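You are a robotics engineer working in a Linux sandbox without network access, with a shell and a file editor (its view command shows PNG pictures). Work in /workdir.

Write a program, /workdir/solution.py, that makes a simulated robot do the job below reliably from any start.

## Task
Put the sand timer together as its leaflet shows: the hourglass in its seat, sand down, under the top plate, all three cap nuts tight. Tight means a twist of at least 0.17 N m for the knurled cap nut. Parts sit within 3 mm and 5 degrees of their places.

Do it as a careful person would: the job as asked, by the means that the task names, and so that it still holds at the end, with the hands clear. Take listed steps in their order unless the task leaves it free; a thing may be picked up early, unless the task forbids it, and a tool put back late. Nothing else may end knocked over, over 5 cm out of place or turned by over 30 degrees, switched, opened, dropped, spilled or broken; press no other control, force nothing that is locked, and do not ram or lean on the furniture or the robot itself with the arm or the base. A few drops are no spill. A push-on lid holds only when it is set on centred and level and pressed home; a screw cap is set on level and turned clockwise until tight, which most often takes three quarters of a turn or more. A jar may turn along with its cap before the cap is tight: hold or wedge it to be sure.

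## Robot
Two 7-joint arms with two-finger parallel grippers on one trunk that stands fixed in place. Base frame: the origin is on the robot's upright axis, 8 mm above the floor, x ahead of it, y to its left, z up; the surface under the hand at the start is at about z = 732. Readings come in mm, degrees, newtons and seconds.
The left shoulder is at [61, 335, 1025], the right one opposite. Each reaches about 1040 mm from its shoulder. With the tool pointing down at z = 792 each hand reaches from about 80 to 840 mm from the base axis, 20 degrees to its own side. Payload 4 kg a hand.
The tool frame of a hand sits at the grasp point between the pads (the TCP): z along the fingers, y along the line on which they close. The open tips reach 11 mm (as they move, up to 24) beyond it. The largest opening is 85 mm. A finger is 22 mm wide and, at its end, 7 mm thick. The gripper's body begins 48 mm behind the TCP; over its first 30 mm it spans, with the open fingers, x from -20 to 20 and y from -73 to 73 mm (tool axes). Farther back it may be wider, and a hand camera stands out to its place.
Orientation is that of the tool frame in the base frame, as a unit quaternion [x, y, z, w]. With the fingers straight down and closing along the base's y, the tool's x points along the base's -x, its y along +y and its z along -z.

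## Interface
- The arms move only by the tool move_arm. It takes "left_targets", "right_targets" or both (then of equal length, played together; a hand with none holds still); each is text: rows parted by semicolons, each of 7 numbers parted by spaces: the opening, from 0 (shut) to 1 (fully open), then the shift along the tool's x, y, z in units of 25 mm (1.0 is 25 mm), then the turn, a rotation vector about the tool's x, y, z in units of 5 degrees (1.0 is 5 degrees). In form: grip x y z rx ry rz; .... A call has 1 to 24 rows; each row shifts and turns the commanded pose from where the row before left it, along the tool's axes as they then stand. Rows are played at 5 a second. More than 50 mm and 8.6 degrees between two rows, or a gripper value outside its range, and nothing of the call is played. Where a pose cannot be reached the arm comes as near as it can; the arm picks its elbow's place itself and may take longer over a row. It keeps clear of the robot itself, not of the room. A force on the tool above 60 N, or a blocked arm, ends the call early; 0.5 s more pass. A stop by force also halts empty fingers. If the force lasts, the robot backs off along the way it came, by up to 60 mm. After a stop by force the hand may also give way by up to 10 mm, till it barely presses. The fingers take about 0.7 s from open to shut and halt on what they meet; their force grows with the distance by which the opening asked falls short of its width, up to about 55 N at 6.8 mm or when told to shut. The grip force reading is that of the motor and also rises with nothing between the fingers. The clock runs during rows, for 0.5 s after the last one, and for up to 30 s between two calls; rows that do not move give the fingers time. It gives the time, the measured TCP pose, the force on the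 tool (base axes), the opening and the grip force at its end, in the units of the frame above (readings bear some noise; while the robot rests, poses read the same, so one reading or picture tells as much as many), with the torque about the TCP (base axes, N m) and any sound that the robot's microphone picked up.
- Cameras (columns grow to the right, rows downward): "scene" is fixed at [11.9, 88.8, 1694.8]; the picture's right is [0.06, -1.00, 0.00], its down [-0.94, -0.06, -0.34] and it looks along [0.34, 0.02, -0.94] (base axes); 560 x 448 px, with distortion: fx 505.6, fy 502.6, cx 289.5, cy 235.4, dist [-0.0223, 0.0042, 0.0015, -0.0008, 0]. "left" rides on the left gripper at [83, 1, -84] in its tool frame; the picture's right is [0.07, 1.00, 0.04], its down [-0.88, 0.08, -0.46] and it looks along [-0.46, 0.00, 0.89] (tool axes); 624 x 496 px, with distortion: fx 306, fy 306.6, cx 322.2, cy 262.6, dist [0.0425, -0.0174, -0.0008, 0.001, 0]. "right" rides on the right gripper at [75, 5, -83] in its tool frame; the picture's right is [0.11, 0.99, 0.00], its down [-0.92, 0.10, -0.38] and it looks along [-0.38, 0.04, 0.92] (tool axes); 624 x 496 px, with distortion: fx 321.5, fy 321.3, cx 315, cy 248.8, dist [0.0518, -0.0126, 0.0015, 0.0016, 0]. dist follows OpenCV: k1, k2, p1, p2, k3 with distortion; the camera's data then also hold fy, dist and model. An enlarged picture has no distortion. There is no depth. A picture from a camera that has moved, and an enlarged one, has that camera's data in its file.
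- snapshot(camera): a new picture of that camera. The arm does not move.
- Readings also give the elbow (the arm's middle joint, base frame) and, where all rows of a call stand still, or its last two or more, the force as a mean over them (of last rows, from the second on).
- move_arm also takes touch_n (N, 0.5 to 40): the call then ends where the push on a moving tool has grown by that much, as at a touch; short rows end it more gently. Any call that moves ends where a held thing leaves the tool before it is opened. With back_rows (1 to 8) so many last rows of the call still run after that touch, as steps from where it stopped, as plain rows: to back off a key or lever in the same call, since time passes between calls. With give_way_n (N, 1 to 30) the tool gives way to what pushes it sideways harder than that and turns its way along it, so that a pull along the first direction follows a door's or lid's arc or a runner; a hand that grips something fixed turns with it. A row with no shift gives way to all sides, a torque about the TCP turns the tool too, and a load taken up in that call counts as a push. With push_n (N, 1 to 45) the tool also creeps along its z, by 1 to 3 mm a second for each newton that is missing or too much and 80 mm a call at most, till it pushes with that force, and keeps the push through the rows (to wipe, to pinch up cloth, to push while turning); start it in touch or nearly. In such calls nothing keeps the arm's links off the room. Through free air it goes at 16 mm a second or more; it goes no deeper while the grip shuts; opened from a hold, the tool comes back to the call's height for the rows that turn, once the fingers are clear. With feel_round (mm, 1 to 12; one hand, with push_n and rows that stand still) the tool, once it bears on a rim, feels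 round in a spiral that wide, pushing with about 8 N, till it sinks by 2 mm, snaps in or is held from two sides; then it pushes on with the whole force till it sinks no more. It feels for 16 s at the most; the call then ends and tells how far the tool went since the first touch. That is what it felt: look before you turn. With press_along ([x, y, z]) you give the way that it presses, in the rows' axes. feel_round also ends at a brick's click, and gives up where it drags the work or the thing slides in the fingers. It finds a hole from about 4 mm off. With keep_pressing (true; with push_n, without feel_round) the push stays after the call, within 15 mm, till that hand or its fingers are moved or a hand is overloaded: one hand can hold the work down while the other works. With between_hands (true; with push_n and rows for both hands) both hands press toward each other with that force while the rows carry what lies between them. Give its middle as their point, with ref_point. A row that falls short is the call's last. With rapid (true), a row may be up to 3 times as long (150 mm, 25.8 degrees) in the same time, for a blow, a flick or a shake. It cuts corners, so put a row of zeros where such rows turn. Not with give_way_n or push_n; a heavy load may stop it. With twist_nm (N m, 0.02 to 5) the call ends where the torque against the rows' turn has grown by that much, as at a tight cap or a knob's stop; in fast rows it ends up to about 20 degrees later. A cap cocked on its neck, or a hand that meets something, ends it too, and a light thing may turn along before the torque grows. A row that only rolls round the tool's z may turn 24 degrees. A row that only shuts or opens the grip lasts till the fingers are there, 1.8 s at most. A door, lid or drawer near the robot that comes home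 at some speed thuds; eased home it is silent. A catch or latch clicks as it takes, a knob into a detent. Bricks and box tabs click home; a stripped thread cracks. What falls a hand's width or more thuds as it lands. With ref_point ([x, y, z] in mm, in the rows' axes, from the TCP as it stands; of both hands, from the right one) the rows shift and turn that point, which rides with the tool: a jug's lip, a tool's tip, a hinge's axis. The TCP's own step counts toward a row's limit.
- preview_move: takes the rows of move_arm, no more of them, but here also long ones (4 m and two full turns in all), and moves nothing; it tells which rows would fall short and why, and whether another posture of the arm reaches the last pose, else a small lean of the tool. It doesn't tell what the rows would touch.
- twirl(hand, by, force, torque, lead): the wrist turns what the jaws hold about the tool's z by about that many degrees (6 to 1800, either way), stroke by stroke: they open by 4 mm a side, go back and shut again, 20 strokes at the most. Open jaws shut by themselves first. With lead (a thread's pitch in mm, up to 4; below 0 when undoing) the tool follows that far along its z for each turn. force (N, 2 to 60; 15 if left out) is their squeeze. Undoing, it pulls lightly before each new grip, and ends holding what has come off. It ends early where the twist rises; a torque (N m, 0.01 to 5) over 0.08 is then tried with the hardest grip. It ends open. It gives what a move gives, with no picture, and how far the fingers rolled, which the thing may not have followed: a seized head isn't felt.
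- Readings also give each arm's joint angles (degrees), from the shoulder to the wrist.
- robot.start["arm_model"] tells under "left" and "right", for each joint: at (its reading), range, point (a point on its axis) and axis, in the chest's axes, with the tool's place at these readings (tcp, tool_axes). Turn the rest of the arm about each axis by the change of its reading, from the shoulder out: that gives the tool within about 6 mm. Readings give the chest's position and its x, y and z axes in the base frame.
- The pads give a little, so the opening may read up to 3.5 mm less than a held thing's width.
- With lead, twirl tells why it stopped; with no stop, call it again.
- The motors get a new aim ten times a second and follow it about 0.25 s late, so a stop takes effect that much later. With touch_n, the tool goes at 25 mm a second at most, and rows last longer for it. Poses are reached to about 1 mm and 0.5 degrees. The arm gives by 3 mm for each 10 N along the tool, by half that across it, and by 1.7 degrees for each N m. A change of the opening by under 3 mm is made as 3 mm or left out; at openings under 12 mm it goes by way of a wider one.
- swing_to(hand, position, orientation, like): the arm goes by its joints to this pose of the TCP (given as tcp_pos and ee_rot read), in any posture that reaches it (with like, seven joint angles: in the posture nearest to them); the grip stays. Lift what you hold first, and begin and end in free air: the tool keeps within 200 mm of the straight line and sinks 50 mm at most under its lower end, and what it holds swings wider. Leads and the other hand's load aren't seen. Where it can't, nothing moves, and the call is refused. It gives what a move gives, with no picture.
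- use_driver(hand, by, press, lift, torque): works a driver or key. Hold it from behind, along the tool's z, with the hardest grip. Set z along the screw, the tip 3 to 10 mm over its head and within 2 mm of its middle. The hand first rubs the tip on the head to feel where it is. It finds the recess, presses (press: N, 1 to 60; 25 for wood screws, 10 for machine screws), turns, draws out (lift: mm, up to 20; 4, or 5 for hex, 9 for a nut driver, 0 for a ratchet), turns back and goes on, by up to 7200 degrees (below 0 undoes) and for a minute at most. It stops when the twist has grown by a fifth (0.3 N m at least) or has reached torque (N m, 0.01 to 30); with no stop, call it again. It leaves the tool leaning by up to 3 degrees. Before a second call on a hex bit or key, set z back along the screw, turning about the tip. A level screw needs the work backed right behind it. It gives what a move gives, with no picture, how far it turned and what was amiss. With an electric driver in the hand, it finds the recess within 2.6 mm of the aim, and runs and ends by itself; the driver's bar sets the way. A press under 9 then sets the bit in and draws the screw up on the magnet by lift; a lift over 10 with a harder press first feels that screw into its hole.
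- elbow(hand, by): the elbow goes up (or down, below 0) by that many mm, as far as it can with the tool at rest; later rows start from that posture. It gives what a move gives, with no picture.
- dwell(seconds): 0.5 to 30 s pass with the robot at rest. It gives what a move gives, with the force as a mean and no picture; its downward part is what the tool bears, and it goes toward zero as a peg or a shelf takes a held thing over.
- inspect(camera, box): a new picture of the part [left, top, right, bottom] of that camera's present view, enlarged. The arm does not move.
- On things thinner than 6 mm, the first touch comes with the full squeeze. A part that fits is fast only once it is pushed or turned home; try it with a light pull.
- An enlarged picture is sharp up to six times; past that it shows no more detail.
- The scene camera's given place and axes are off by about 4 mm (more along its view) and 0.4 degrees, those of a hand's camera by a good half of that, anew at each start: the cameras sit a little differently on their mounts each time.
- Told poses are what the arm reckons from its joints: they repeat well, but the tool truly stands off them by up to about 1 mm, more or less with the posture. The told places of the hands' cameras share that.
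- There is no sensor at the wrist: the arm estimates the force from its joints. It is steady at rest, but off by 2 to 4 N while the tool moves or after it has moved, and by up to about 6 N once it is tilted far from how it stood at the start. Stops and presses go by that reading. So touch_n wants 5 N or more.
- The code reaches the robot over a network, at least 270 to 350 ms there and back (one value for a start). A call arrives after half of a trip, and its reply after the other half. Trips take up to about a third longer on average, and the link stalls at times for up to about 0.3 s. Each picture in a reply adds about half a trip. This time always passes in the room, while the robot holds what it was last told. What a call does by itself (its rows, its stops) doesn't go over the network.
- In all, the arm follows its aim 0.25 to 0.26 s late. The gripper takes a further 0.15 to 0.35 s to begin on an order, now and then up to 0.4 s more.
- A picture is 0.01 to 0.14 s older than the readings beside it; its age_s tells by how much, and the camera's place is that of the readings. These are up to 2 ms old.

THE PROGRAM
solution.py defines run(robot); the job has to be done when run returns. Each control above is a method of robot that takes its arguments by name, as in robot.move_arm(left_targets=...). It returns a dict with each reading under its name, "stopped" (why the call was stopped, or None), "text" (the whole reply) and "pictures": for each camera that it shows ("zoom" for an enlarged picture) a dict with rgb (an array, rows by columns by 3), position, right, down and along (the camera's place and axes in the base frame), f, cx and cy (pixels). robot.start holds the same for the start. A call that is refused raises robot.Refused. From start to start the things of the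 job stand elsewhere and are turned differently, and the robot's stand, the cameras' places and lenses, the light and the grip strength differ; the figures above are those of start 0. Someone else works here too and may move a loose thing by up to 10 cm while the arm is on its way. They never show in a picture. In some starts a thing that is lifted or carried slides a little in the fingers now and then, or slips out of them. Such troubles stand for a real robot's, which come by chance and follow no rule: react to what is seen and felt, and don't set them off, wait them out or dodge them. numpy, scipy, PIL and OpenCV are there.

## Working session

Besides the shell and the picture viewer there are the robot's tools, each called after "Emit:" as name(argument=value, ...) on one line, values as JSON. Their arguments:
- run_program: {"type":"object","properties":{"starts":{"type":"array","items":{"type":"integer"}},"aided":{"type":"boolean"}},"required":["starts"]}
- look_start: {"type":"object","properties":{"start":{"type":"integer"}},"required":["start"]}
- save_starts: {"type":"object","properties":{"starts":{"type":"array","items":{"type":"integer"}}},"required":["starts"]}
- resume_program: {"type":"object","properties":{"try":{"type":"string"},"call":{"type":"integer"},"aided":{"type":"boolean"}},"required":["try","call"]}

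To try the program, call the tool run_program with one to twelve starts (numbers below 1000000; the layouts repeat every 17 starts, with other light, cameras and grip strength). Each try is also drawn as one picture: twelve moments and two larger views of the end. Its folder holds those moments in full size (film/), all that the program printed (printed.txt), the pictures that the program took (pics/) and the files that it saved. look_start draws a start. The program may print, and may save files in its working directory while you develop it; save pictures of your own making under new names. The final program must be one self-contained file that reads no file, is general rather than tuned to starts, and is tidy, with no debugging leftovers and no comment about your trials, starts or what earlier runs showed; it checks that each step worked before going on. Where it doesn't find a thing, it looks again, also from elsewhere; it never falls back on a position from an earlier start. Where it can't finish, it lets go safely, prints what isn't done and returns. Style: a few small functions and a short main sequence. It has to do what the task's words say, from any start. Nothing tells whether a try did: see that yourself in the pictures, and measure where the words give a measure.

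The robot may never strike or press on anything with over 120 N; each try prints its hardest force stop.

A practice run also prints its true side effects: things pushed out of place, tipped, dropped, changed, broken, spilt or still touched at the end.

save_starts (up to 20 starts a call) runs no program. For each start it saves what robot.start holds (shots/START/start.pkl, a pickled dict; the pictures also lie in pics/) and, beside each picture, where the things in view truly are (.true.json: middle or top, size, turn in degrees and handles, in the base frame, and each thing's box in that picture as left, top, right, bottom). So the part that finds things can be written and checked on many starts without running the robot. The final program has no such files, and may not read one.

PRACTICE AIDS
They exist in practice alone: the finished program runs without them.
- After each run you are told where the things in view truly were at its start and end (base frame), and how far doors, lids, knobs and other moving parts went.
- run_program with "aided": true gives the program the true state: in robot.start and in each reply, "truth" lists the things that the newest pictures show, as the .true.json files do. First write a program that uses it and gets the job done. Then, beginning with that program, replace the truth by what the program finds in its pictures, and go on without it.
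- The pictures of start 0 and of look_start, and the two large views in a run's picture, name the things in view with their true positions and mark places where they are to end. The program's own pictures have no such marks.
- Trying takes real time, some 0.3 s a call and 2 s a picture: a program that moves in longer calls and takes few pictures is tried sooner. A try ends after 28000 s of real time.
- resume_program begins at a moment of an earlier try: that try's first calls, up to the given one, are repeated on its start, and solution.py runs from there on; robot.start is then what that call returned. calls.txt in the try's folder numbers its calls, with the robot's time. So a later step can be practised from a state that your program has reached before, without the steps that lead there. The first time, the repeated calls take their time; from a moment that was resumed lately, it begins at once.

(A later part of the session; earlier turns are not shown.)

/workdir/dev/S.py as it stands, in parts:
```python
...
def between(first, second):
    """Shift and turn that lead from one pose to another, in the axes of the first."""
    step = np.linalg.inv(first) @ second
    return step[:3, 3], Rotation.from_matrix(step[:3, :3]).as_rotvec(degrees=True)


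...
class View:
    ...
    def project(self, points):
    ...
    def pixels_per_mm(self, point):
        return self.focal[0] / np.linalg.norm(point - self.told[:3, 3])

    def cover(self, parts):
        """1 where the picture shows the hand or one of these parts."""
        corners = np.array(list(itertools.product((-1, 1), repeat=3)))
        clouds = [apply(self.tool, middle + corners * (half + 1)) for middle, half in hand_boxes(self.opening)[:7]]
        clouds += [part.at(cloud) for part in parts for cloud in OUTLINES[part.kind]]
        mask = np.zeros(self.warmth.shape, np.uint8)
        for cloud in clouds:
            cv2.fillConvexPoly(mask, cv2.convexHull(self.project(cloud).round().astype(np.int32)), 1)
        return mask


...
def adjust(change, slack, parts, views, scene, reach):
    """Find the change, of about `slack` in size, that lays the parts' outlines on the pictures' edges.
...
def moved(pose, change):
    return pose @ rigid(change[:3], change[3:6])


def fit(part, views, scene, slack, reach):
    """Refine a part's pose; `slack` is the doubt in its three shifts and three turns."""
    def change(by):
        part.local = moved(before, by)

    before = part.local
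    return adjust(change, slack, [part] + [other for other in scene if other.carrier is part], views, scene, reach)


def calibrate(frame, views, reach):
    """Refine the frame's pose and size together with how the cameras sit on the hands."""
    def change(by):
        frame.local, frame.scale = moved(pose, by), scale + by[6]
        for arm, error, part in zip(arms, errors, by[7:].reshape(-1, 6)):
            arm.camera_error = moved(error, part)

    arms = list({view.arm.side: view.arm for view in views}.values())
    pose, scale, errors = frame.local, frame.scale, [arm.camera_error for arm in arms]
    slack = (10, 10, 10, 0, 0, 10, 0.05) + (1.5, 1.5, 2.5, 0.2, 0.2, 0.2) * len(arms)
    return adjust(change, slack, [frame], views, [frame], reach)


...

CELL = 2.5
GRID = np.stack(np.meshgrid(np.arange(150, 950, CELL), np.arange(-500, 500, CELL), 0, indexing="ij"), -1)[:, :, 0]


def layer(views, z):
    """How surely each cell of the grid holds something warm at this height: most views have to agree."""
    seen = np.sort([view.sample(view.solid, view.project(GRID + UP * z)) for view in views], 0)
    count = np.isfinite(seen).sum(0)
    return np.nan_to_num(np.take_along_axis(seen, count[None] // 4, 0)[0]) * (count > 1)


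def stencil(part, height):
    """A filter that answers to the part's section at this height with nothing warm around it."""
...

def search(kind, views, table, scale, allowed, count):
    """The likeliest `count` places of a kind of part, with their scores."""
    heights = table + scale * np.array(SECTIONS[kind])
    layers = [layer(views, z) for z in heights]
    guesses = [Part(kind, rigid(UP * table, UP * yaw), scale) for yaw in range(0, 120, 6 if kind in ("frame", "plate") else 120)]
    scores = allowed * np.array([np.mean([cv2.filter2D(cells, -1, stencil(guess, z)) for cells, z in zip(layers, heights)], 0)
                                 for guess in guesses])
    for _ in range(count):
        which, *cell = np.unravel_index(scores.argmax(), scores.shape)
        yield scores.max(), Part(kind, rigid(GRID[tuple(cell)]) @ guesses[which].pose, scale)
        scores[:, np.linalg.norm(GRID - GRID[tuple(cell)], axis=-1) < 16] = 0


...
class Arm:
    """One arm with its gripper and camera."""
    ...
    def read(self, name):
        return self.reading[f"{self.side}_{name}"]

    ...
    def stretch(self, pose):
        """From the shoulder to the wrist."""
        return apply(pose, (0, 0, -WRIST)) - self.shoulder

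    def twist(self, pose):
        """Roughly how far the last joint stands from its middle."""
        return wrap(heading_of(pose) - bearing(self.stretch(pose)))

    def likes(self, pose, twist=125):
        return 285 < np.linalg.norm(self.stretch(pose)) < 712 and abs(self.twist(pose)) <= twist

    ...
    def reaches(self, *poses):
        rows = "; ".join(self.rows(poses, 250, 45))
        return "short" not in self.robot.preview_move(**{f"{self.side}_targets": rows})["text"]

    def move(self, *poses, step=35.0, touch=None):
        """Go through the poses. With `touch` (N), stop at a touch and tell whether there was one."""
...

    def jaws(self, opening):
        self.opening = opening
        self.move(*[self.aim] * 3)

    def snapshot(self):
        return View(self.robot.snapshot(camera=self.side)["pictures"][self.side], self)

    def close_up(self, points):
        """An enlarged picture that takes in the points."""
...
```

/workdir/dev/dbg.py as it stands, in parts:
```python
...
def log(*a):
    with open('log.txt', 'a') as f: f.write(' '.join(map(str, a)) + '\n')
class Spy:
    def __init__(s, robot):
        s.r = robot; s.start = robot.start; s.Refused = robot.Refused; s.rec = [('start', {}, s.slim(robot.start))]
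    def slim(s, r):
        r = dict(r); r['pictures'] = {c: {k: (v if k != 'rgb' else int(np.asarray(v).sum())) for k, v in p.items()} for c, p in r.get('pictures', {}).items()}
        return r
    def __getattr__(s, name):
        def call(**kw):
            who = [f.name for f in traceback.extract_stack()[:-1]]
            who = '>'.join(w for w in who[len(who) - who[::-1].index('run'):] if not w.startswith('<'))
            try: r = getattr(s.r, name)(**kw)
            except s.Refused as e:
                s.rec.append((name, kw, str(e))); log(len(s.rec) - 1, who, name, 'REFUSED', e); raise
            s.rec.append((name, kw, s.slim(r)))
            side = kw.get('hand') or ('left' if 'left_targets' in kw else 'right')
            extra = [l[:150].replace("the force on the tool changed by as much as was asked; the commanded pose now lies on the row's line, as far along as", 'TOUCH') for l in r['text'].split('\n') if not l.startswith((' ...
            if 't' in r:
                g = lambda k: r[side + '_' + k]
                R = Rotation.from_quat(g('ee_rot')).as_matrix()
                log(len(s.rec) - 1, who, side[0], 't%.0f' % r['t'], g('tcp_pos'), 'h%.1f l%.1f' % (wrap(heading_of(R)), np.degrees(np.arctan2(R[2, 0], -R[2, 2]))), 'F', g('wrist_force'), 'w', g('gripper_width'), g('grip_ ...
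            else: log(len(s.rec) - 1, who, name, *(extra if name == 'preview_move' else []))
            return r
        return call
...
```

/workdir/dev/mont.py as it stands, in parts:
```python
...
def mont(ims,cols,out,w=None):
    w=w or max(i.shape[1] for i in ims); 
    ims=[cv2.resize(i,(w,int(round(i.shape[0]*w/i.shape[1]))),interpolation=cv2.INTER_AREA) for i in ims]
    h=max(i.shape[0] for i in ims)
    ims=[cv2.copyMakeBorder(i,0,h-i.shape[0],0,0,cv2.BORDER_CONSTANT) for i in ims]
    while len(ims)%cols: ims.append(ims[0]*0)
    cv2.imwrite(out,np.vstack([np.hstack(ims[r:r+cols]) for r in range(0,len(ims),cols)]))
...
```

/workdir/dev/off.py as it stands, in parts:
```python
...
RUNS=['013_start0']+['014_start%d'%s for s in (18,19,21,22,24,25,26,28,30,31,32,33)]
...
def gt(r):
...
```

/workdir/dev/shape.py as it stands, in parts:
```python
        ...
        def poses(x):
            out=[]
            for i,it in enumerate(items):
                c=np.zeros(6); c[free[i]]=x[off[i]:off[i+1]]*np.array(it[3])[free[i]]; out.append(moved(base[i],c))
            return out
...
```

```bash
cd /workdir/dev && cat > p0_head.py <<'EOF'
"""Assemble the sand timer: hourglass into its seat, top plate on, three cap nuts tight.

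Lengths are in mm and angles in degrees. Poses are 4 x 4 matrices in the base frame.
"""
import itertools
from dataclasses import dataclass

import cv2
import numpy as np
from numpy.linalg import inv, norm
from scipy.ndimage import distance_transform_edt, gaussian_filter1d, map_coordinates, uniform_filter1d
from scipy.spatial.transform import Rotation

TABLE_GUESS = 740.0    # where the search begins; the true height is measured
TIP = 23.5             # the nearly shut fingertips lie this far beyond the TCP
WRIST = 309.0          # the wrist's centre lies this far behind the TCP
FULL_OPEN = 85.0
CRUISE = 245.0         # TCP height over the table that clears the frame
TOUCH, BUMP = 6, 10    # N: a touch that is looked for, and one that is not expected
TIGHT = 0.25           # N m, with a margin over the 0.17 asked for
PITCH = 0.8
UP = np.array([0.0, 0.0, 1.0])


class Trouble(Exception):
    """A step did not go as planned."""


# ---------------------------------------------------------------- geometry

def toward(angle):
    return np.array([np.cos(np.radians(angle)), np.sin(np.radians(angle)), 0.0])


def bearing(vector):
    return np.degrees(np.arctan2(vector[1], vector[0]))


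def apart(points, place):
    """Level distance."""
    return norm((points - place)[..., :2], axis=-1)


def wrap(angle, period=360.0):
    return (angle + period / 2) % period - period / 2


def rigid(shift=(0, 0, 0), turn=(0, 0, 0)):
    pose = np.eye(4)
    pose[:3, :3] = Rotation.from_rotvec(turn, degrees=True).as_matrix()
    pose[:3, 3] = shift
    return pose


def apply(pose, points):
    return np.asarray(points, float) @ pose[:3, :3].T + pose[:3, 3]


def between(first, second):
    """Shift and turn that lead from one pose to another, in the axes of the first."""
    step = inv(first) @ second
    return step[:3, 3], Rotation.from_matrix(step[:3, :3]).as_rotvec(degrees=True)


def raised(pose, by):
    return rigid(UP * by) @ pose


def at_height(pose, z):
    return raised(pose, z - pose[2, 3])


def backed(pose, by):
    return pose @ rigid((0, 0, -by))


def hand_pose(point, heading, lean=0.0):
    """Fingers down, camera on the side of `heading`; `lean` swings the fingers that way."""
    return rigid(point, UP * heading) @ rigid(turn=(180, 0, 0)) @ rigid(turn=(0, lean, 0))


def heading_of(pose):
    return bearing(pose[:3, 1]) + 90
EOF
cat > p1_models.py <<'EOF'


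# ---------------------------------------------------------------- models

def lathe(*profile, at=(0, 0)):
    """A convex solid as its level circles (x, y, z, radius), from pairs of height and radius."""
    return [(at[0], at[1], z, radius) for z, radius in profile]


def plate_arm(angle):
    corners = [out * toward(angle) + side * toward(angle + 90) for out in (18, 42.6) for side in (-2, 2)]
    return [circle for at in corners for circle in lathe((0, 7.4), (11.6, 7.4), (12.6, 6.4), at=at)]


def rings(circles, count):
    ring = np.array([toward(angle) for angle in np.arange(count) * 360 / count])
    return np.vstack([(x, y, z) + radius * ring for x, y, z, radius in circles])


@dataclass(eq=False)
class Kind:
    """A kind of part at scale 1, with its origin at the middle of its underside."""
    name: str
    pieces: list           # convex solids of wood, brass or sand
    sections: tuple        # heights at which it is told from other things
    three_fold: bool       # else it is round
    width: float = 0       # between the fingers
    grasps: tuple = ()     # where the fingertips may go
    sink: float = 0        # how far it goes down onto or into its place
    glass: tuple = ()      # clear solids, which matter only as obstacles

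    def __post_init__(self):
        self.outlines = [rings(piece, 48) for piece in self.pieces]
        self.surface = np.vstack([rings(np.linspace(low, high, 2 + int(norm(np.subtract(high, low)) / 8)), 16)
                                  for piece in (*self.pieces, *self.glass) for low, high in zip(piece, piece[1:])])


POST_ANGLES = (0, 120, 240)
POSTS = [39.6 * toward(angle) for angle in POST_ANGLES]
SEAT, WAIST, SHOULDER, PLATE_TOP, STUD_TIP = 11.5, 76.0, 137.5, 150.1, 156.4

FRAME = Kind("frame", [lathe((3, 52.8), (13.4, 52.8), (17, 48.6))]
             + [lathe((17, 4.45), (SHOULDER, 4.45), at=post) for post in POSTS]
             + [lathe((SHOULDER, 2.3), (STUD_TIP - 0.6, 2.3), (STUD_TIP, 1.8), at=post) for post in POSTS],
             sections=(9, 9, 60, 90, 120), three_fold=True, width=9.0)
HOURGLASS = Kind("hourglass", [lathe((117.7, 13.4), (127.5, 13.4), (128.8, 12.6)), lathe((0, 13.4), (11, 13.4)),
                               lathe((11, 12), (18, 18.2), (26, 20.5), (28.4, 20.9))],
                 sections=(25, 123), three_fold=False, width=26.4, grasps=(UP * 118.5,), sink=5,
                 glass=(lathe((11, 13), (29, 22), (44, 18), (64.5, 4)), lathe((64.5, 4), (85, 18), (100, 22), (118, 13))))
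PLATE = Kind("top plate", [lathe((0, 22), (11.6, 22), (12.6, 21))] + [plate_arm(angle) for angle in POST_ANGLES],
             sections=(6,), three_fold=True, width=19.0, grasps=tuple(post + UP * 2.5 for post in POSTS),
             sink=STUD_TIP - SHOULDER)
NUT = Kind("cap nut", [lathe((0, 6.7), (3.3, 10.55), (11.9, 10.55), (15, 5.8), (16.3, 0.1))],
           sections=(8,), three_fold=False, width=20.5, grasps=(UP * 3,), sink=3)


@dataclass(eq=False)
class Part:
    kind: Kind
    local: np.ndarray       # its pose on its carrier, or in the base frame if it has none
    scale: float = 1.0
    carrier: object = None  # the arm that holds it, or the frame that it sits on

    @property
    def pose(self):
        return self.carrier.pose @ self.local if self.carrier else self.local

    @property
    def place(self):
        return self.pose[:3, 3]

    @property
    def yaw(self):
        return bearing(self.pose[:3, 0])

    def at(self, points):
        return apply(self.pose, self.scale * np.asarray(points))

    def hand_to(self, carrier):
        self.local = inv(carrier.pose) @ self.pose if carrier else self.pose
        self.carrier = carrier


def hand_boxes(opening):
    """The hand as boxes (middle, half size) in the tool frame. Its camera sees the first seven."""
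    fingers = [((0, side * (opening / 2 + y), z), half) for side in (1, -1) for y, z, half in
               ((3.8, 2.5, (11, 3.8, 21)), (6.5, -3, (11, 6.5, 15)), (15, -32, (19, 15, 14)))]
    return np.array(fingers + [((0, 0, -65), (20, 68, 20)), ((0, 0, -170), (25, 38, 95)), ((0, 0, -170), (38, 25, 95)),
                               ((24, 0, -103), (79, 20, 25)), ((58, 0, -155), (22, 48, 20)), ((0, 0, -310), (50, 50, 55))])


def clearance(poses, opening, points):
    """How near the hand comes to the points in any of these poses."""
    boxes = hand_boxes(opening)
    local = np.vstack([apply(inv(pose), points) for pose in poses])
    return norm(np.maximum(abs(local[:, None] - boxes[:, 0]) - boxes[:, 1], 0), axis=-1).min()
EOF
python3 - <<'EOF'
s=open('p2_view.py').read()
s=s.replace('np.linalg.inv','inv').replace('np.linalg.norm','norm').replace('OUTLINES[part.kind]','part.kind.outlines')
open('p2_view.py','w').write(s)
s=open('p3_vision.py').read()
s=s.replace('np.linalg.inv','inv').replace('np.linalg.norm','norm').replace('OUTLINES[part.kind]','part.kind.outlines')
s=s[:s.index('def search(')]+'''def search(kind, views, frame, allowed):
    """The likeliest poses of a kind of part on the frame's table, best first."""
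    table, scale = frame.place[2], frame.scale
    heights = table + scale * np.array(kind.sections)
    layers = [layer(views, z) for z in heights]
    guesses = [Part(kind, rigid(UP * table, UP * yaw), scale) for yaw in range(0, 120, 6 if kind.three_fold else 120)]
    scores = allowed * np.mean([[cv2.filter2D(cells, -1, stencil(guess, z)) for guess in guesses]
                                for cells, z in zip(layers, heights)], 0)
    for _ in range(10):
        which, *cell = np.unravel_index(scores.argmax(), scores.shape)
        place = GRID[tuple(cell)]
        yield rigid(place) @ guesses[which].pose
        scores[:, apart(GRID, place) < 16] = 0


def find_leaflet(views, table, allowed):
    """The middle of the leaflet's front edge, with x pointing into it, from the drawings on its sloping face."""
    drawings = np.sqrt(sum(np.roll(layer(views, table + z) * allowed, -round(z / LEAFLET_SLOPE / CELL), 0)
                           for z in range(20, 180, 15)))
    offsets = GRID[:161, :161] - GRID[80, 80]
    yaws, scores = range(-30, 31, 2), []
    for yaw in yaws:
        across, along = (offsets @ toward(yaw) / 10) ** 2, abs(offsets @ toward(yaw + 90))
        scores.append(cv2.filter2D(drawings, -1, (1 - across) * np.exp(-across / 2) * np.clip((200 - along) / 80, 0, 1)))
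    which, *cell = np.unravel_index(np.argmax(scores), np.shape(scores))
    return rigid(GRID[tuple(cell)] + UP * table, UP * yaws[which])


def free_room(views, table):
    """For each cell, the distance to the nearest one that does not look like bare table."""
    bare, seen = 0, 0
    for view in views:
        colour = cv2.blur(view.colour, (3, 3))
        plain = (np.ptp(colour, axis=-1) < 0.06) & (abs(colour.mean(-1) - 1) < 0.45)
        sample = view.sample(plain + 0 * view.solid, view.project(GRID + UP * table))
        bare, seen = bare + np.nan_to_num(sample), seen + np.isfinite(sample)
    return CELL * distance_transform_edt(cv2.blur(bare / (seen + 0.5), (3, 3)) > 0.4)
'''
s=s.replace('''CELL = 2.5
''','''CELL = 2.5
LEAFLET_SLOPE = 1.96
LEAFLET_FACE = [(z / LEAFLET_SLOPE, y, z) for y in range(-240, 241, 15) for z in range(0, 271, 15)]
''')
open('p3_vision.py','w').write(s)
s=open('p4_arm.py').read()
s=s.replace('np.linalg.inv','inv').replace('np.linalg.norm','norm')
s=s.replace('''    def jaws(self, opening):''','''    def creep(self, *poses):
        """Go slowly through the poses, each leg making up for the error that the last one left."""
        for pose in poses:
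            if self.move(pose @ inv(self.pose) @ self.aim, step=5, touch=BUMP):
                raise Trouble(f"the {self.side} hand met something on its way")

    def feel(self, depth):
        """Go straight down until something is touched."""
        if not self.move(raised(self.aim, -depth), step=1.5, touch=TOUCH):
            raise Trouble(f"the {self.side} hand felt nothing under it")

    def screw(self, angle):
        """Turn what lies between the jaws clockwise. Tells whether it came tight."""
        self.reading = self.robot.twirl(hand=self.side, by=angle, force=20, torque=TIGHT, lead=PITCH)
        self.aim, self.opening = self.pose, self.width
        return "rose to the torque asked" in self.reading["text"]

    def jaws(self, opening):''')
open('p4_arm.py','w').write(s)
EOF
cat > p5_bench.py <<'EOF'


# ---------------------------------------------------------------- the bench

class Bench:
    """What is known of the arms, the parts and their surroundings."""

    def __init__(self, robot):
        self.arms = [Arm(robot, "left"), Arm(robot, "right")]
        self.worker, self.helper = self.arms
        self.parts = [Part(kind, rigid(UP * TABLE_GUESS)) for kind in (FRAME, HOURGLASS, PLATE, NUT, NUT, NUT)]
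        self.frame, self.hourglass, self.plate, *self.nuts = self.parts
        self.views = self.leaflet = self.room = None
        self.measured = False

    @property
    def table(self):
        return self.frame.place[2]

    def load(self, arm):
        return next((part for part in self.parts if part.carrier is arm), None)

    def obstacles(self, but=None):
        return np.vstack([apply(self.leaflet, LEAFLET_FACE)]
                         + [part.at(part.kind.surface) for part in self.parts if part is not but])

    def above(self, pose):
        return at_height(pose, max(pose[2, 3], self.table + CRUISE))

    def approach(self, pose):
        """The way down to a pose, ending along its fingers."""
        return [at_height(backed(pose, 90), self.table + CRUISE), backed(pose, 80), backed(pose, 40), pose]


def travel(bench, arm, goal):
    arm.move(bench.above(arm.aim), bench.above(goal))


def park(bench, arm):
    travel(bench, arm, hand_pose((380, arm.sign * 520, TABLE_GUESS + 340), arm.sign * 60))


def locate(bench, arm, part, slack=None, reach=6):
    """Take a close look at a part and correct its pose."""
    before, view = part.local, arm.close_up(part.at(part.kind.surface))
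    if fit(part, [view], bench.parts, slack or (4, 4, 0, 0, 0, 4 * part.kind.three_fold), reach) < 0.6:
        part.local = before
        raise Trouble(f"the {part.kind.name} is not where it was expected")
    return view


def find_parts(bench):
    """Find the frame, the leaflet and the loose parts in the survey's views."""
    views, frame = bench.views, bench.frame
    for pose in search(FRAME, views, frame, True):
        trial = Part(FRAME, pose, frame.scale)
        if fit(trial, views, [trial], (10, 10, 0 if bench.measured else 10, 0, 0, 10), 10, not bench.measured) > 0.6:
            break
    else:
        raise Trouble("the frame was not found")
    frame.local, frame.scale = rigid(trial.place, UP * (frame.yaw + wrap(trial.yaw - frame.yaw, 120))), trial.scale
    if not bench.measured:
        calibrate(frame, views)
    allowed = apart(GRID, frame.place) > 55 * frame.scale
    bench.leaflet, bench.room = find_leaflet(views, bench.table, allowed & (GRID[..., 0] > 450)), free_room(views, bench.table)
    under = apply(inv(bench.leaflet), GRID)
    allowed &= (under[..., 0] < 0) | (abs(under[..., 1]) > 240)
    for kind in (HOURGLASS, PLATE, NUT):
        guesses = search(kind, views, frame, allowed.copy())
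        for part in [part for part in bench.parts if part.kind is kind and not part.carrier]:
            for part.local in guesses:
                part.scale = frame.scale
                if fit(part, views, [frame, part], (5, 5, 0, 0, 0, 8 * kind.three_fold), 5) > 0.82:
                    break
            else:
                raise Trouble(f"a {kind.name} was not found")
            allowed &= apart(GRID, part.place) > apart(part.at(kind.surface), part.place).max()


def survey(bench):
    """Look over the table with both hands; where something is missing, from more places."""
    bench.views = []
    for stations in STATIONS:
        park(bench, bench.arms[1])
        for arm in bench.arms:
            arm.opening = FULL_OPEN
            for x, y, heading in stations:
                travel(bench, arm, hand_pose((x, arm.sign * y, TABLE_GUESS + 335), arm.sign * heading))
                bench.views.append(arm.snapshot())
            park(bench, arm)
        try:
            return find_parts(bench)
        except Trouble:
            if stations is STATIONS[-1]:
                raise


STATIONS = (((360, 320, 90), (340, 120, 75), (560, 120, 75), (580, 320, 90)),
            ((470, 440, 90), (300, 200, 40), (450, 10, 20), (610, 220, 20)))


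def measure(bench):
    """Let the nearer hand look at the frame from all round, and fix all heights by a touch on a stud."""
    frame = bench.frame
    bench.worker, bench.helper = sorted(bench.arms, key=lambda arm: apart(arm.shoulder, frame.place))
    arm = bench.worker
    outward, views = bearing(frame.place - arm.shoulder), []
    for turn in (110, 35, -40, -115):
        travel(bench, arm, hand_pose(frame.place - 25 * toward(outward), outward + arm.sign * turn))
        views.append(locate(bench, arm, frame))
    if calibrate(frame, bench.views + views) < 0.8:
        raise Trouble("the views of the frame do not agree")
    heading = outward - arm.sign * 60
    on_stud = hand_pose(frame.at(POSTS[0] + UP * STUD_TIP) + UP * TIP + 3.5 * toward(heading + 90), heading)
    arm.jaws(0)
    travel(bench, arm, on_stud)
    locate(bench, arm, frame)
    arm.creep(raised(on_stud, 14))
    arm.feel(26)
    error = arm.pose[2, 3] - on_stud[2, 3]
    for part in bench.parts:
        part.local, part.scale = at_height(part.local, bench.table + error * (part is frame)), frame.scale
    for each in bench.arms:
        each.camera_error = rigid(-error * each.mount[2, :3]) @ each.camera_error
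    bench.measured = True
    arm.move(bench.above(arm.aim))
EOF
cat > p6_handling.py <<'EOF'


# ---------------------------------------------------------------- handling

def plan_grasp(bench, part):
    """An arm and a pose for taking a part: the worker from straight above, wherever that is clear."""
    points, options = bench.obstacles(but=part), []
    if part.kind.three_fold:
        grips = [(point, part.yaw + angle + 180) for point, angle in zip(part.kind.grasps, POST_ANGLES)]
    else:
        grips = [(part.kind.grasps[0], heading) for heading in range(0, 360, 15)]
    for lean, arm in itertools.product((0, 15, -15, 30), (bench.worker, bench.helper)):
        for point, heading in grips:
            pose = backed(hand_pose(part.at(point) + UP * (5 + abs(lean) / 6), heading, lean), TIP - 5)
            way = bench.approach(pose)
            if all(arm.likes(each, 145) for each in way):
                room = clearance(way, part.kind.width * part.scale + 18, points)
                options.append((min(room, 30) - abs(arm.twist(pose)) / 40, room, arm, pose))
        options.sort(key=lambda option: -option[0])
        if options and options[0][1] > 9:
            break
    if not options or options[0][1] < 2:
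        raise Trouble(f"there is no clear way to the {part.kind.name}")
    return options[0][2:]


def check_width(arm, kind, scale):
    if abs(arm.width - kind.width * scale) > 2.5:
        raise Trouble(f"the {arm.side} hand has no proper hold of the {kind.name}")


def check_hold(bench, arm, part):
    """See how the part lies in the fingers."""
    check_width(arm, part.kind, part.scale)
    slack = {HOURGLASS: (2, 1, 0.5, 1, 3, 0), PLATE: (2, 1, 0.5, 0.5, 1, 1), NUT: (2, 1, 0, 0, 0, 0)}
    locate(bench, arm, part, slack[part.kind], reach=4)


def pick(bench, arm, part, pose):
    """Take a part, looking at it twice more on the way, and lift it a little."""
    turn = heading_of(pose) + 180 - part.yaw
    part.local = part.pose @ rigid(turn=UP * (turn - wrap(turn, 120) * part.kind.three_fold))
    grip = inv(part.pose) @ pose
    arm.opening = part.kind.width * part.scale + 18
    travel(bench, arm, bench.approach(pose)[0])
    locate(bench, arm, part, reach=8)
    arm.creep(*bench.approach(part.pose @ grip)[1:3])
    locate(bench, arm, part)
    arm.creep(*[backed(part.pose @ grip, gap) for gap in (20, 6, 0)])
    arm.jaws(0)
    check_width(arm, part.kind, part.scale)
    part.hand_to(arm)
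    arm.move(backed(arm.aim, 50), step=10)
    check_hold(bench, arm, part)


def carry(bench, arm, goal):
    """Bring a held part over a pose. The hourglass stays low and passes between the posts."""
    part, frame = bench.load(arm), bench.frame
    if part.kind is not HOURGLASS:
        return travel(bench, arm, goal)
    start, end = part.place, (goal @ part.local)[:3, 3]
    inside = [apart(point, frame.place) < 60 for point in (start, end)]
    first, last = (bearing(point - frame.place) for point in (start, end))
    if inside[0]:
        first = last - wrap(last - frame.yaw - 60, 120)
    elif inside[1]:
        last = first - wrap(first - frame.yaw - 60, 120)
    ring = [frame.place + 85 * frame.scale * toward(first + turn) for turn in np.linspace(0, wrap(last - first), 7)]
    height = bench.table + 50 * frame.scale
    arm.move(*[rigid((*(point - end)[:2], height - end[2])) @ goal for point in (start, *ring, ring[-1], end)], step=12)


def let_go(bench, arm):
    """Open a little and leave along the fingers."""
    arm.jaws(min(arm.width + 11, FULL_OPEN))
    if arm.pose[2, 3] < bench.table + CRUISE - 20:
        arm.move(backed(arm.aim, 40), step=8)
        arm.move(backed(arm.aim, 50 * (arm.pose[2, 3] < bench.table + 150)))
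    arm.move(bench.above(arm.aim))


def set_down(bench, arm):
    """Stand a held part on bare table, where the worker can take it from straight above."""
    part, frame = bench.load(arm), bench.frame
    upright = rigid(UP * bench.table, UP * part.yaw) @ inv(part.local)
    room = np.minimum(bench.room, apart(GRID, frame.place) - 90)
    reach = [norm(GRID + arm.stretch(pose), axis=-1) for pose in (upright, bench.above(upright))]
    usable = (abs(apart(GRID, bench.worker.shoulder) - 465) < 135) & (reach[0] > 300) & (reach[1] < 700)
    score = np.where(usable, np.minimum(room, 80) - apart(GRID, part.place) / 20, -np.inf)
    cell = np.unravel_index(score.argmax(), score.shape)
    goal = rigid(GRID[cell]) @ upright
    carry(bench, arm, goal)
    arm.creep(raised(goal, 20))
    arm.feel(35)
    part.carrier, part.local = None, at_height(part.pose, bench.table)
    let_go(bench, arm)


def fetch(bench, part):
    """Get a part into the worker's upright hand, first moving it nearer if need be."""
    for _ in range(2):
        arm, pose = plan_grasp(bench, part)
        if arm is bench.helper:
            park(bench, bench.worker)
        pick(bench, arm, part, pose)
        if arm is bench.worker and pose[2, 2] < -0.999:
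            return
        set_down(bench, arm)
        park(bench, bench.helper)
    raise Trouble(f"the {part.kind.name} could not be brought within reach")
EOF
cat > p7_steps.py <<'EOF'


# ---------------------------------------------------------------- the steps

def mount(bench, part, seat, spin=0):
    """Lower the held part to `seat` on the frame, feeling round for the place where it sinks."""
    arm, frame = bench.worker, bench.frame
    sink = part.kind.sink * part.scale

    def hand(x=0.0, y=0.0, z=0.0):
        return frame.pose @ seat @ rigid((x, y, sink + z)) @ inv(part.local)

    def look():
        arm.move(at_height(arm.aim, hand(z=22)[2, 3]), hand(x=55 * (part.kind is PLATE), z=22), step=10)
        locate(bench, arm, frame)
        check_hold(bench, arm, part)

    def sunk(x, y):
        arm.creep(*[hand(x, y, z) for z in (20, 14, 9)])
        arm.feel(sink + 16)
        return hand()[2, 3] - arm.pose[2, 3]

    locate(bench, arm, frame)
    if part.kind is not PLATE:
        look()
        part.local = part.local @ rigid(UP * sunk(0, 4.3 * part.scale))
    for x, y in ((0, 0), (1.3, 0), (-1.3, 0), (0, 1.3), (0, -1.3), (2.6, 0), (-2.6, 0)):
        look()
        if sunk(x, y) > max(0.6 * sink, sink - 4):
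            break
    else:
        raise Trouble(f"the {part.kind.name} does not go into its place")
    part.carrier, part.local = frame, seat
    arm.move(*[rigid(part.place + UP * PITCH * turn / 360, UP * turn) @ rigid(-part.place) @ arm.aim
               for turn in np.linspace(0, -spin, 4)])
    let_go(bench, arm)
    check_seated(bench, part, seat)


def check_seated(bench, part, seat):
    locate(bench, bench.worker, bench.frame)
    locate(bench, bench.worker, part)
    shift, turn = between(seat, part.local)
    if norm(shift) > 2.5 or norm(turn) > 3:
        raise Trouble(f"the {part.kind.name} does not sit right")


def handiest(bench, part, seats, twist=0):
    """Of seats that differ only by a turn, the one that leaves the wrist nearest to this twist."""
    return min(seats, key=lambda seat: abs(bench.worker.twist(bench.frame.pose @ seat @ inv(part.local)) - twist))


def seat_hourglass(bench):
    arm, frame, glass = bench.worker, bench.frame, bench.hourglass
    fetch(bench, glass)
    side = bearing(glass.place - frame.place)
    seat = handiest(bench, glass, [rigid(UP * SEAT * frame.scale, UP * (side + turn - frame.yaw)) for turn in (75, -75)])
    lookout = rigid(min(apart(glass.place, frame.place), 190) * toward(side) + UP * 40)
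    arm.move(lookout @ frame.pose @ seat @ inv(glass.local), step=12)
    locate(bench, arm, frame)
    check_hold(bench, arm, glass)
    carry(bench, arm, frame.pose @ seat @ inv(glass.local))
    mount(bench, glass, seat)


def put_plate_on(bench):
    frame, plate = bench.frame, bench.plate
    fetch(bench, plate)
    seat = handiest(bench, plate, [rigid(UP * SHOULDER * frame.scale, UP * turn) for turn in POST_ANGLES])
    carry(bench, bench.worker, frame.pose @ seat @ rigid((55, 0, 0)) @ inv(plate.local))
    mount(bench, plate, seat)


def start_nut(bench, index):
    """Set a nut on its stud and catch the thread with half a turn."""
    frame, nut = bench.frame, bench.nuts[index]
    fetch(bench, nut)
    place = frame.scale * (POSTS[index] + UP * (STUD_TIP - NUT.sink))
    seat = handiest(bench, nut, [rigid(place, UP * (POST_ANGLES[index] + turn)) for turn in range(-120, 121, 20)], 90)
    carry(bench, bench.worker, frame.pose @ seat @ inv(nut.local))
    mount(bench, nut, seat, spin=180)


def plan_hold(bench, index):
    """The helper's way to another post than this nut's, clear of all that the worker sweeps."""
    arm, frame, options = bench.helper, bench.frame, []
    sweep = frame.at(POSTS[index] + UP * PLATE_TOP) + rings(lathe((3, 30), (44, 52), (70, 72), (104, 106), (150, 106)), 36)
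    for other in {0, 1, 2} - {index}:
        post = frame.at(POSTS[other] + UP * WAIST)
        points = bench.obstacles()
        points = np.vstack([points[(apart(points, post) > 6) | (abs(points[:, 2] - post[2]) > 50)], sweep])
        for lean, turn in itertools.product((65, 80), range(-90, 91, 10)):
            pose = backed(hand_pose(post, bearing(frame.place - post) + turn, lean), 13)
            way = bench.approach(pose)
            room = clearance(way[1:], 26, points)
            if room > 2 and all(arm.likes(each) for each in way):
                options.append((min(room, 12) - abs(turn) / 20 - lean / 5, way))
    for _, way in sorted(options, key=lambda option: -option[0]):
        if arm.reaches(*way):
            return way
    raise Trouble("no post is within the other hand's reach")


def tighten_nut(bench, index):
    """The helper holds the frame by a post while the worker turns the nut down until it is tight."""
    arm, helper, frame, nut = bench.worker, bench.helper, bench.frame, bench.nuts[index]

    def on_nut():
        return backed(hand_pose(nut.at(NUT.grasps[0]), bearing(nut.place - arm.shoulder)), TIP)

    def gap_under_nut():
        arm.opening = NUT.width * nut.scale + 12
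        arm.move(raised(arm.aim, 30), raised(on_nut(), 30), step=10)
        locate(bench, arm, frame)
        locate(bench, arm, nut, (0.2, 0.2, 3, 0, 0, 0), reach=3)
        return nut.local[2, 3] - PLATE_TOP * nut.scale

    travel(bench, arm, on_nut())
    locate(bench, arm, frame)
    helper.opening = 26
    way = plan_hold(bench, index)
    helper.move(way[0])
    locate(bench, arm, frame)
    helper.creep(*way[1:])
    helper.jaws(0)
    check_width(helper, FRAME, frame.scale)
    arm.creep(raised(on_nut(), 30))
    locate(bench, arm, frame)
    for _ in range(8):
        arm.creep(*[raised(on_nut(), gap) for gap in (18, 6, 0)])
        tight = arm.screw(900)
        gap = gap_under_nut()
        if tight:
            break
    let_go(bench, helper)
    park(bench, helper)
    if not tight or gap > 2:
        raise Trouble("the nut does not come down tight on the plate")


def make_safe(bench):
    """Put down what is held, let go of everything else and bring both hands clear."""
    for arm in (bench.worker, bench.helper):
        part = bench.load(arm)
        if part and arm.width > 8:
            set_down(bench, arm)
        else:
            if part:
                part.hand_to(None)
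            let_go(bench, arm)
        park(bench, arm)


def attempt(bench, step, *arguments):
    """Do a step; after trouble, look at the whole table anew and try again."""
    for retry in range(4):
        try:
            if retry:
                make_safe(bench)
                survey(bench)
            step(bench, *arguments)
            return True
        except Trouble as trouble:
            print(f"Trouble: {trouble}.")
    return False


def run(robot):
    bench = Bench(robot)
    steps = [("find the parts", survey), ("measure the frame", measure),
             ("seat the hourglass", seat_hourglass), ("put the top plate on", put_plate_on)]
    steps += [(f"start nut {index + 1}", start_nut, index) for index in range(3)]
    steps += [(f"tighten nut {index + 1}", tighten_nut, index) for index in range(3)]
    while steps and attempt(bench, *steps[0][1:]):
        steps.pop(0)
    make_safe(bench)
    print("Not done: " + ", ".join(step[0] for step in steps) + "." if steps else "The sand timer is assembled.")
EOF
python3 - <<'EOF'
s=open('p3_vision.py').read()
s=s.replace('''def fit(part, views, scene, slack, reach):
    """Refine a part's pose; `slack` is the doubt in its three shifts and three turns."""
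    def change(by):
        part.local = moved(before, by)

    before = part.local
    return adjust(change, slack, [part] + [other for other in scene if other.carrier is part], views, scene, reach)
''','''def fit(part, views, scene, slack, reach, resize=False):
    """Refine a part's pose; `slack` is the doubt in its three shifts and three turns."""
    def change(by):
        part.local, part.scale = moved(pose, by), scale + by[6]

    pose, scale = part.local, part.scale
    riders = [other for other in scene if other.carrier is part]
    return adjust(change, (*slack, 0.05 * resize), [part] + riders, views, scene, reach)
''').replace('def calibrate(frame, views, reach):','def calibrate(frame, views):').replace('[frame], views, [frame], reach)','[frame], views, [frame], 5)')
open('p3_vision.py','w').write(s)
s=open('dbg.py').read()
s=s.replace('''class Spy:''','''_fit = fit
def fit(part, views, scene, slack, reach, *a):
    b = part.local; q = _fit(part, views, scene, slack, reach, *a); d = between(b, part.local)
    log('   FIT', part.kind.name, 'held' if isinstance(part.carrier, Arm) else '', len(views), 'q%.2f' % q, 'd', d[0], d[1], 'at', part.local[:3, 3], '%.1f' % part.yaw, 's%.3f' % part.scale)
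    return q
_cal = calibrate
def calibrate(frame, views, *a):
    q = _cal(frame, views, *a); log('   CAL q%.2f' % q, frame.place, '%.1f s%.3f' % (frame.yaw, frame.scale), *between(np.eye(4), views[-1].arm.camera_error)); return q
_print = print
def print(*a): log('PRINT', *a); _print(*a)
class Spy:''')
s=s.replace("who = '>'.join(w for w in who[len(who) - who[::-1].index('run'):] if not w.startswith('<'))","who = '>'.join(w for w in who[len(who) - who[::-1].index('run'):] if not w.startswith('<') and w not in ('attempt', 'move'))")
open('dbg.py','w').write(s)
EOF
cat > build.sh <<'EOF'
#!/bin/bash
cd /workdir && cat dev/p[0-9]*.py "$@" > solution.py && python3 -c "import ast;ast.parse(open('solution.py').read())" && wc -l solution.py
EOF
chmod +x build.sh
cat > t6.py <<'EOF'
from off import *
from S import *
import time
ims=[]
for r in RUNS:
    arms,V=load(r); G=gt(r); t=time.time()
    b=Bench(arms['left'].robot); b.arms=[arms['left'],arms['right']]; b.views=V[:8]
    find_parts(b); b.worker,b.helper=sorted(b.arms,key=lambda a:apart(a.shoulder,b.frame.place))
    line=f'{r[-7:]} {b.worker.side} {b.frame.place-G["frame"][0]} {time.time()-t:.1f}s'
    for p in b.parts[1:]:
        a,pose=plan_grasp(b,p); line+=f' | {p.kind.name[:3]} {a.side[0]} tw{a.twist(pose):.0f} l{np.degrees(np.arcsin(pose[2,0])):.0f} c{clearance(b.approach(pose),40,b.obstacles(p)):.0f}'
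    print(line,f'{time.time()-t:.1f}s')
    ims.append(cv2.applyColorMap((b.room[::-1,::-1]*3).clip(0,255).astype(np.uint8),cv2.COLORMAP_JET)*(b.room[::-1,::-1,None]>0))
mont(ims,5,'a.png',300)
EOF
python3 t6.py
```

```text
_start0 left [1.51 1.96 6.09] 3.5s | hou l tw7 l0 c91 | top l tw-115 l15 c146 | cap l tw13 l0 c30 | cap l tw39 l0 c21 | cap l tw29 l0 c34 4.0s
start18 right [ 0.8  -1.09  2.84] 3.2s | hou r tw6 l0 c62 | top r tw-18 l0 c29 | cap r tw-6 l0 c52 | cap l tw-6 l0 c41 | cap r tw15 l0 c38 3.8s
start19 right [ 0.3  -0.21  0.06] 3.2s | hou r tw0 l0 c98 | top r tw21 l0 c69 | cap r tw-4 l0 c37 | cap r tw4 l0 c41 | cap r tw-1 l0 c41 3.8s
start21 right [ 0.29 -0.65 -1.14] 3.5s | hou r tw6 l0 c61 | top r tw-37 l0 c79 | cap r tw13 l0 c32 | cap r tw-19 l0 c36 | cap r tw-14 l0 c33 4.1s
start22 right [-0.08 -0.22  0.29] 3.6s | hou r tw3 l0 c45 | top r tw-40 l0 c56 | cap r tw-62 l0 c47 | cap l tw-83 l0 c29 | cap l tw-73 l0 c22 4.4s
start24 right [ 2.01 -0.38  0.75] 3.8s | hou r tw-5 l0 c95 | top r tw-60 l0 c45 | cap r tw-14 l0 c25 | cap r tw37 l-15 c10 | cap r tw1 l0 c40 4.9s
start25 right [ 0.35 -0.67 -0.01] 3.4s | hou r tw7 l0 c113 | top r tw-32 l0 c102 | cap r tw71 l15 c13 | cap r tw-10 l0 c33 | cap r tw-14 l0 c33 4.1s
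start26 right [-1.29  0.9  -2.28] 3.5s | hou r tw6 l0 c66 | top r tw-62 l0 c84 | cap r tw19 l0 c32 | cap r tw2 l0 c66 | cap r tw5 l0 c58 4.1s
start28 left [-0.54  1.24  2.06] 3.4s | hou l tw5 l0 c42 | top l tw-90 l0 c22 | cap l tw-1 l0 c49 | cap r tw3 l0 c41 | cap l tw-82 l0 c25 4.0s
start30 right [-0.71 -0.83  2.11] 3.6s | hou l tw-1 l0 c127 | top r tw7 l0 c66 | cap r tw-15 l0 c29 | cap r tw56 l0 c15 | cap l tw113 l0 c18 4.2s
start31 right [ 0.13  0.66 -0.98] 3.6s | hou r tw-1 l0 c52 | top r tw-4 l0 c16 | cap r tw5 l0 c73 | cap l tw2 l0 c47 | cap r tw6 l0 c36 4.2s
start32 right [-0.1  -1.39  2.38] 3.6s | hou r tw-3 l0 c83 | top r tw-4 l15 c22 | cap r tw-1 l0 c36 | cap r tw3 l0 c36 | cap l tw2 l0 c74 4.2s
start33 right [-1.08 -1.67  3.77] 3.7s | hou r tw4 l0 c53 | top r tw-48 l0 c87 | cap r tw7 l0 c35 | cap r tw-2 l0 c30 | cap r tw128 l0 c30 4.3s
```

View /workdir/dev/a.png

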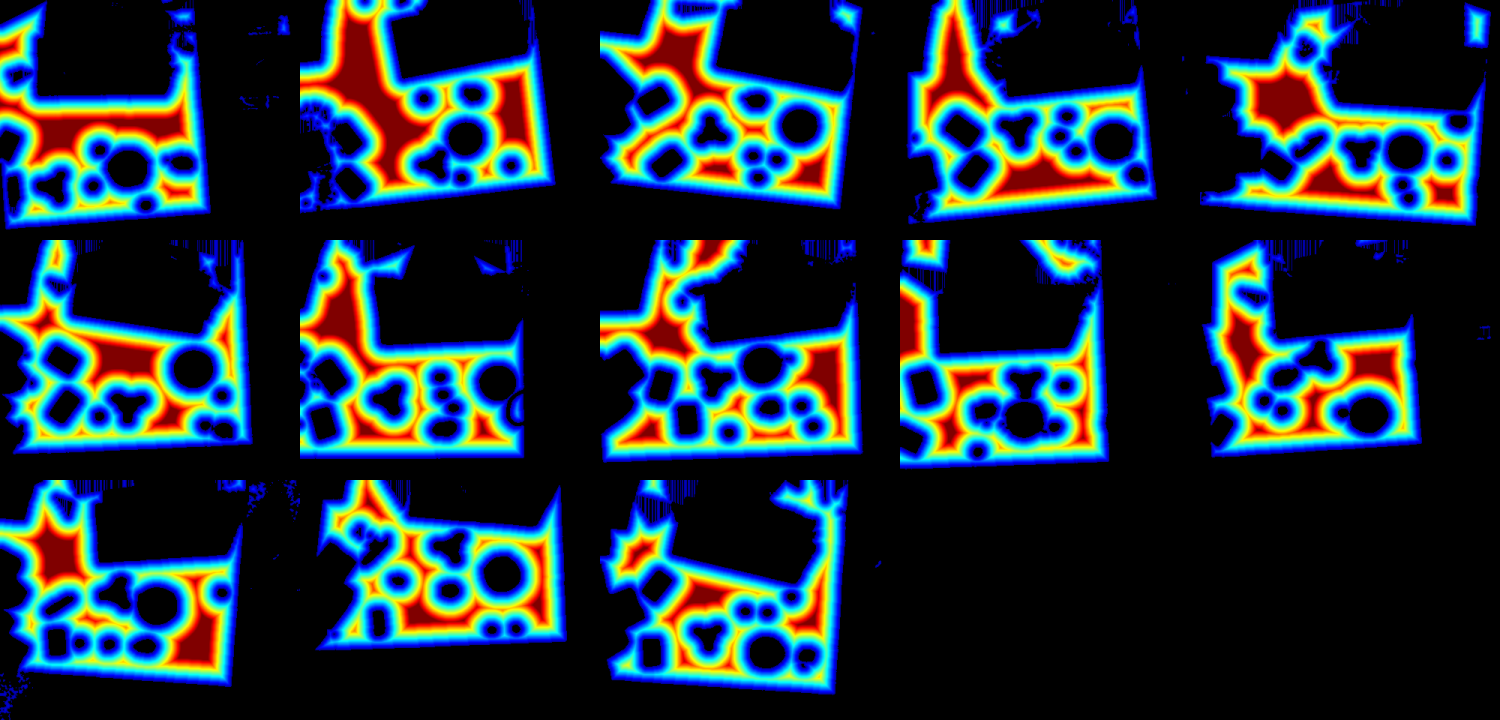

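```bash
cd /workdir && dev/build.sh dev/dbg.py
```

```text
964 solution.py
```

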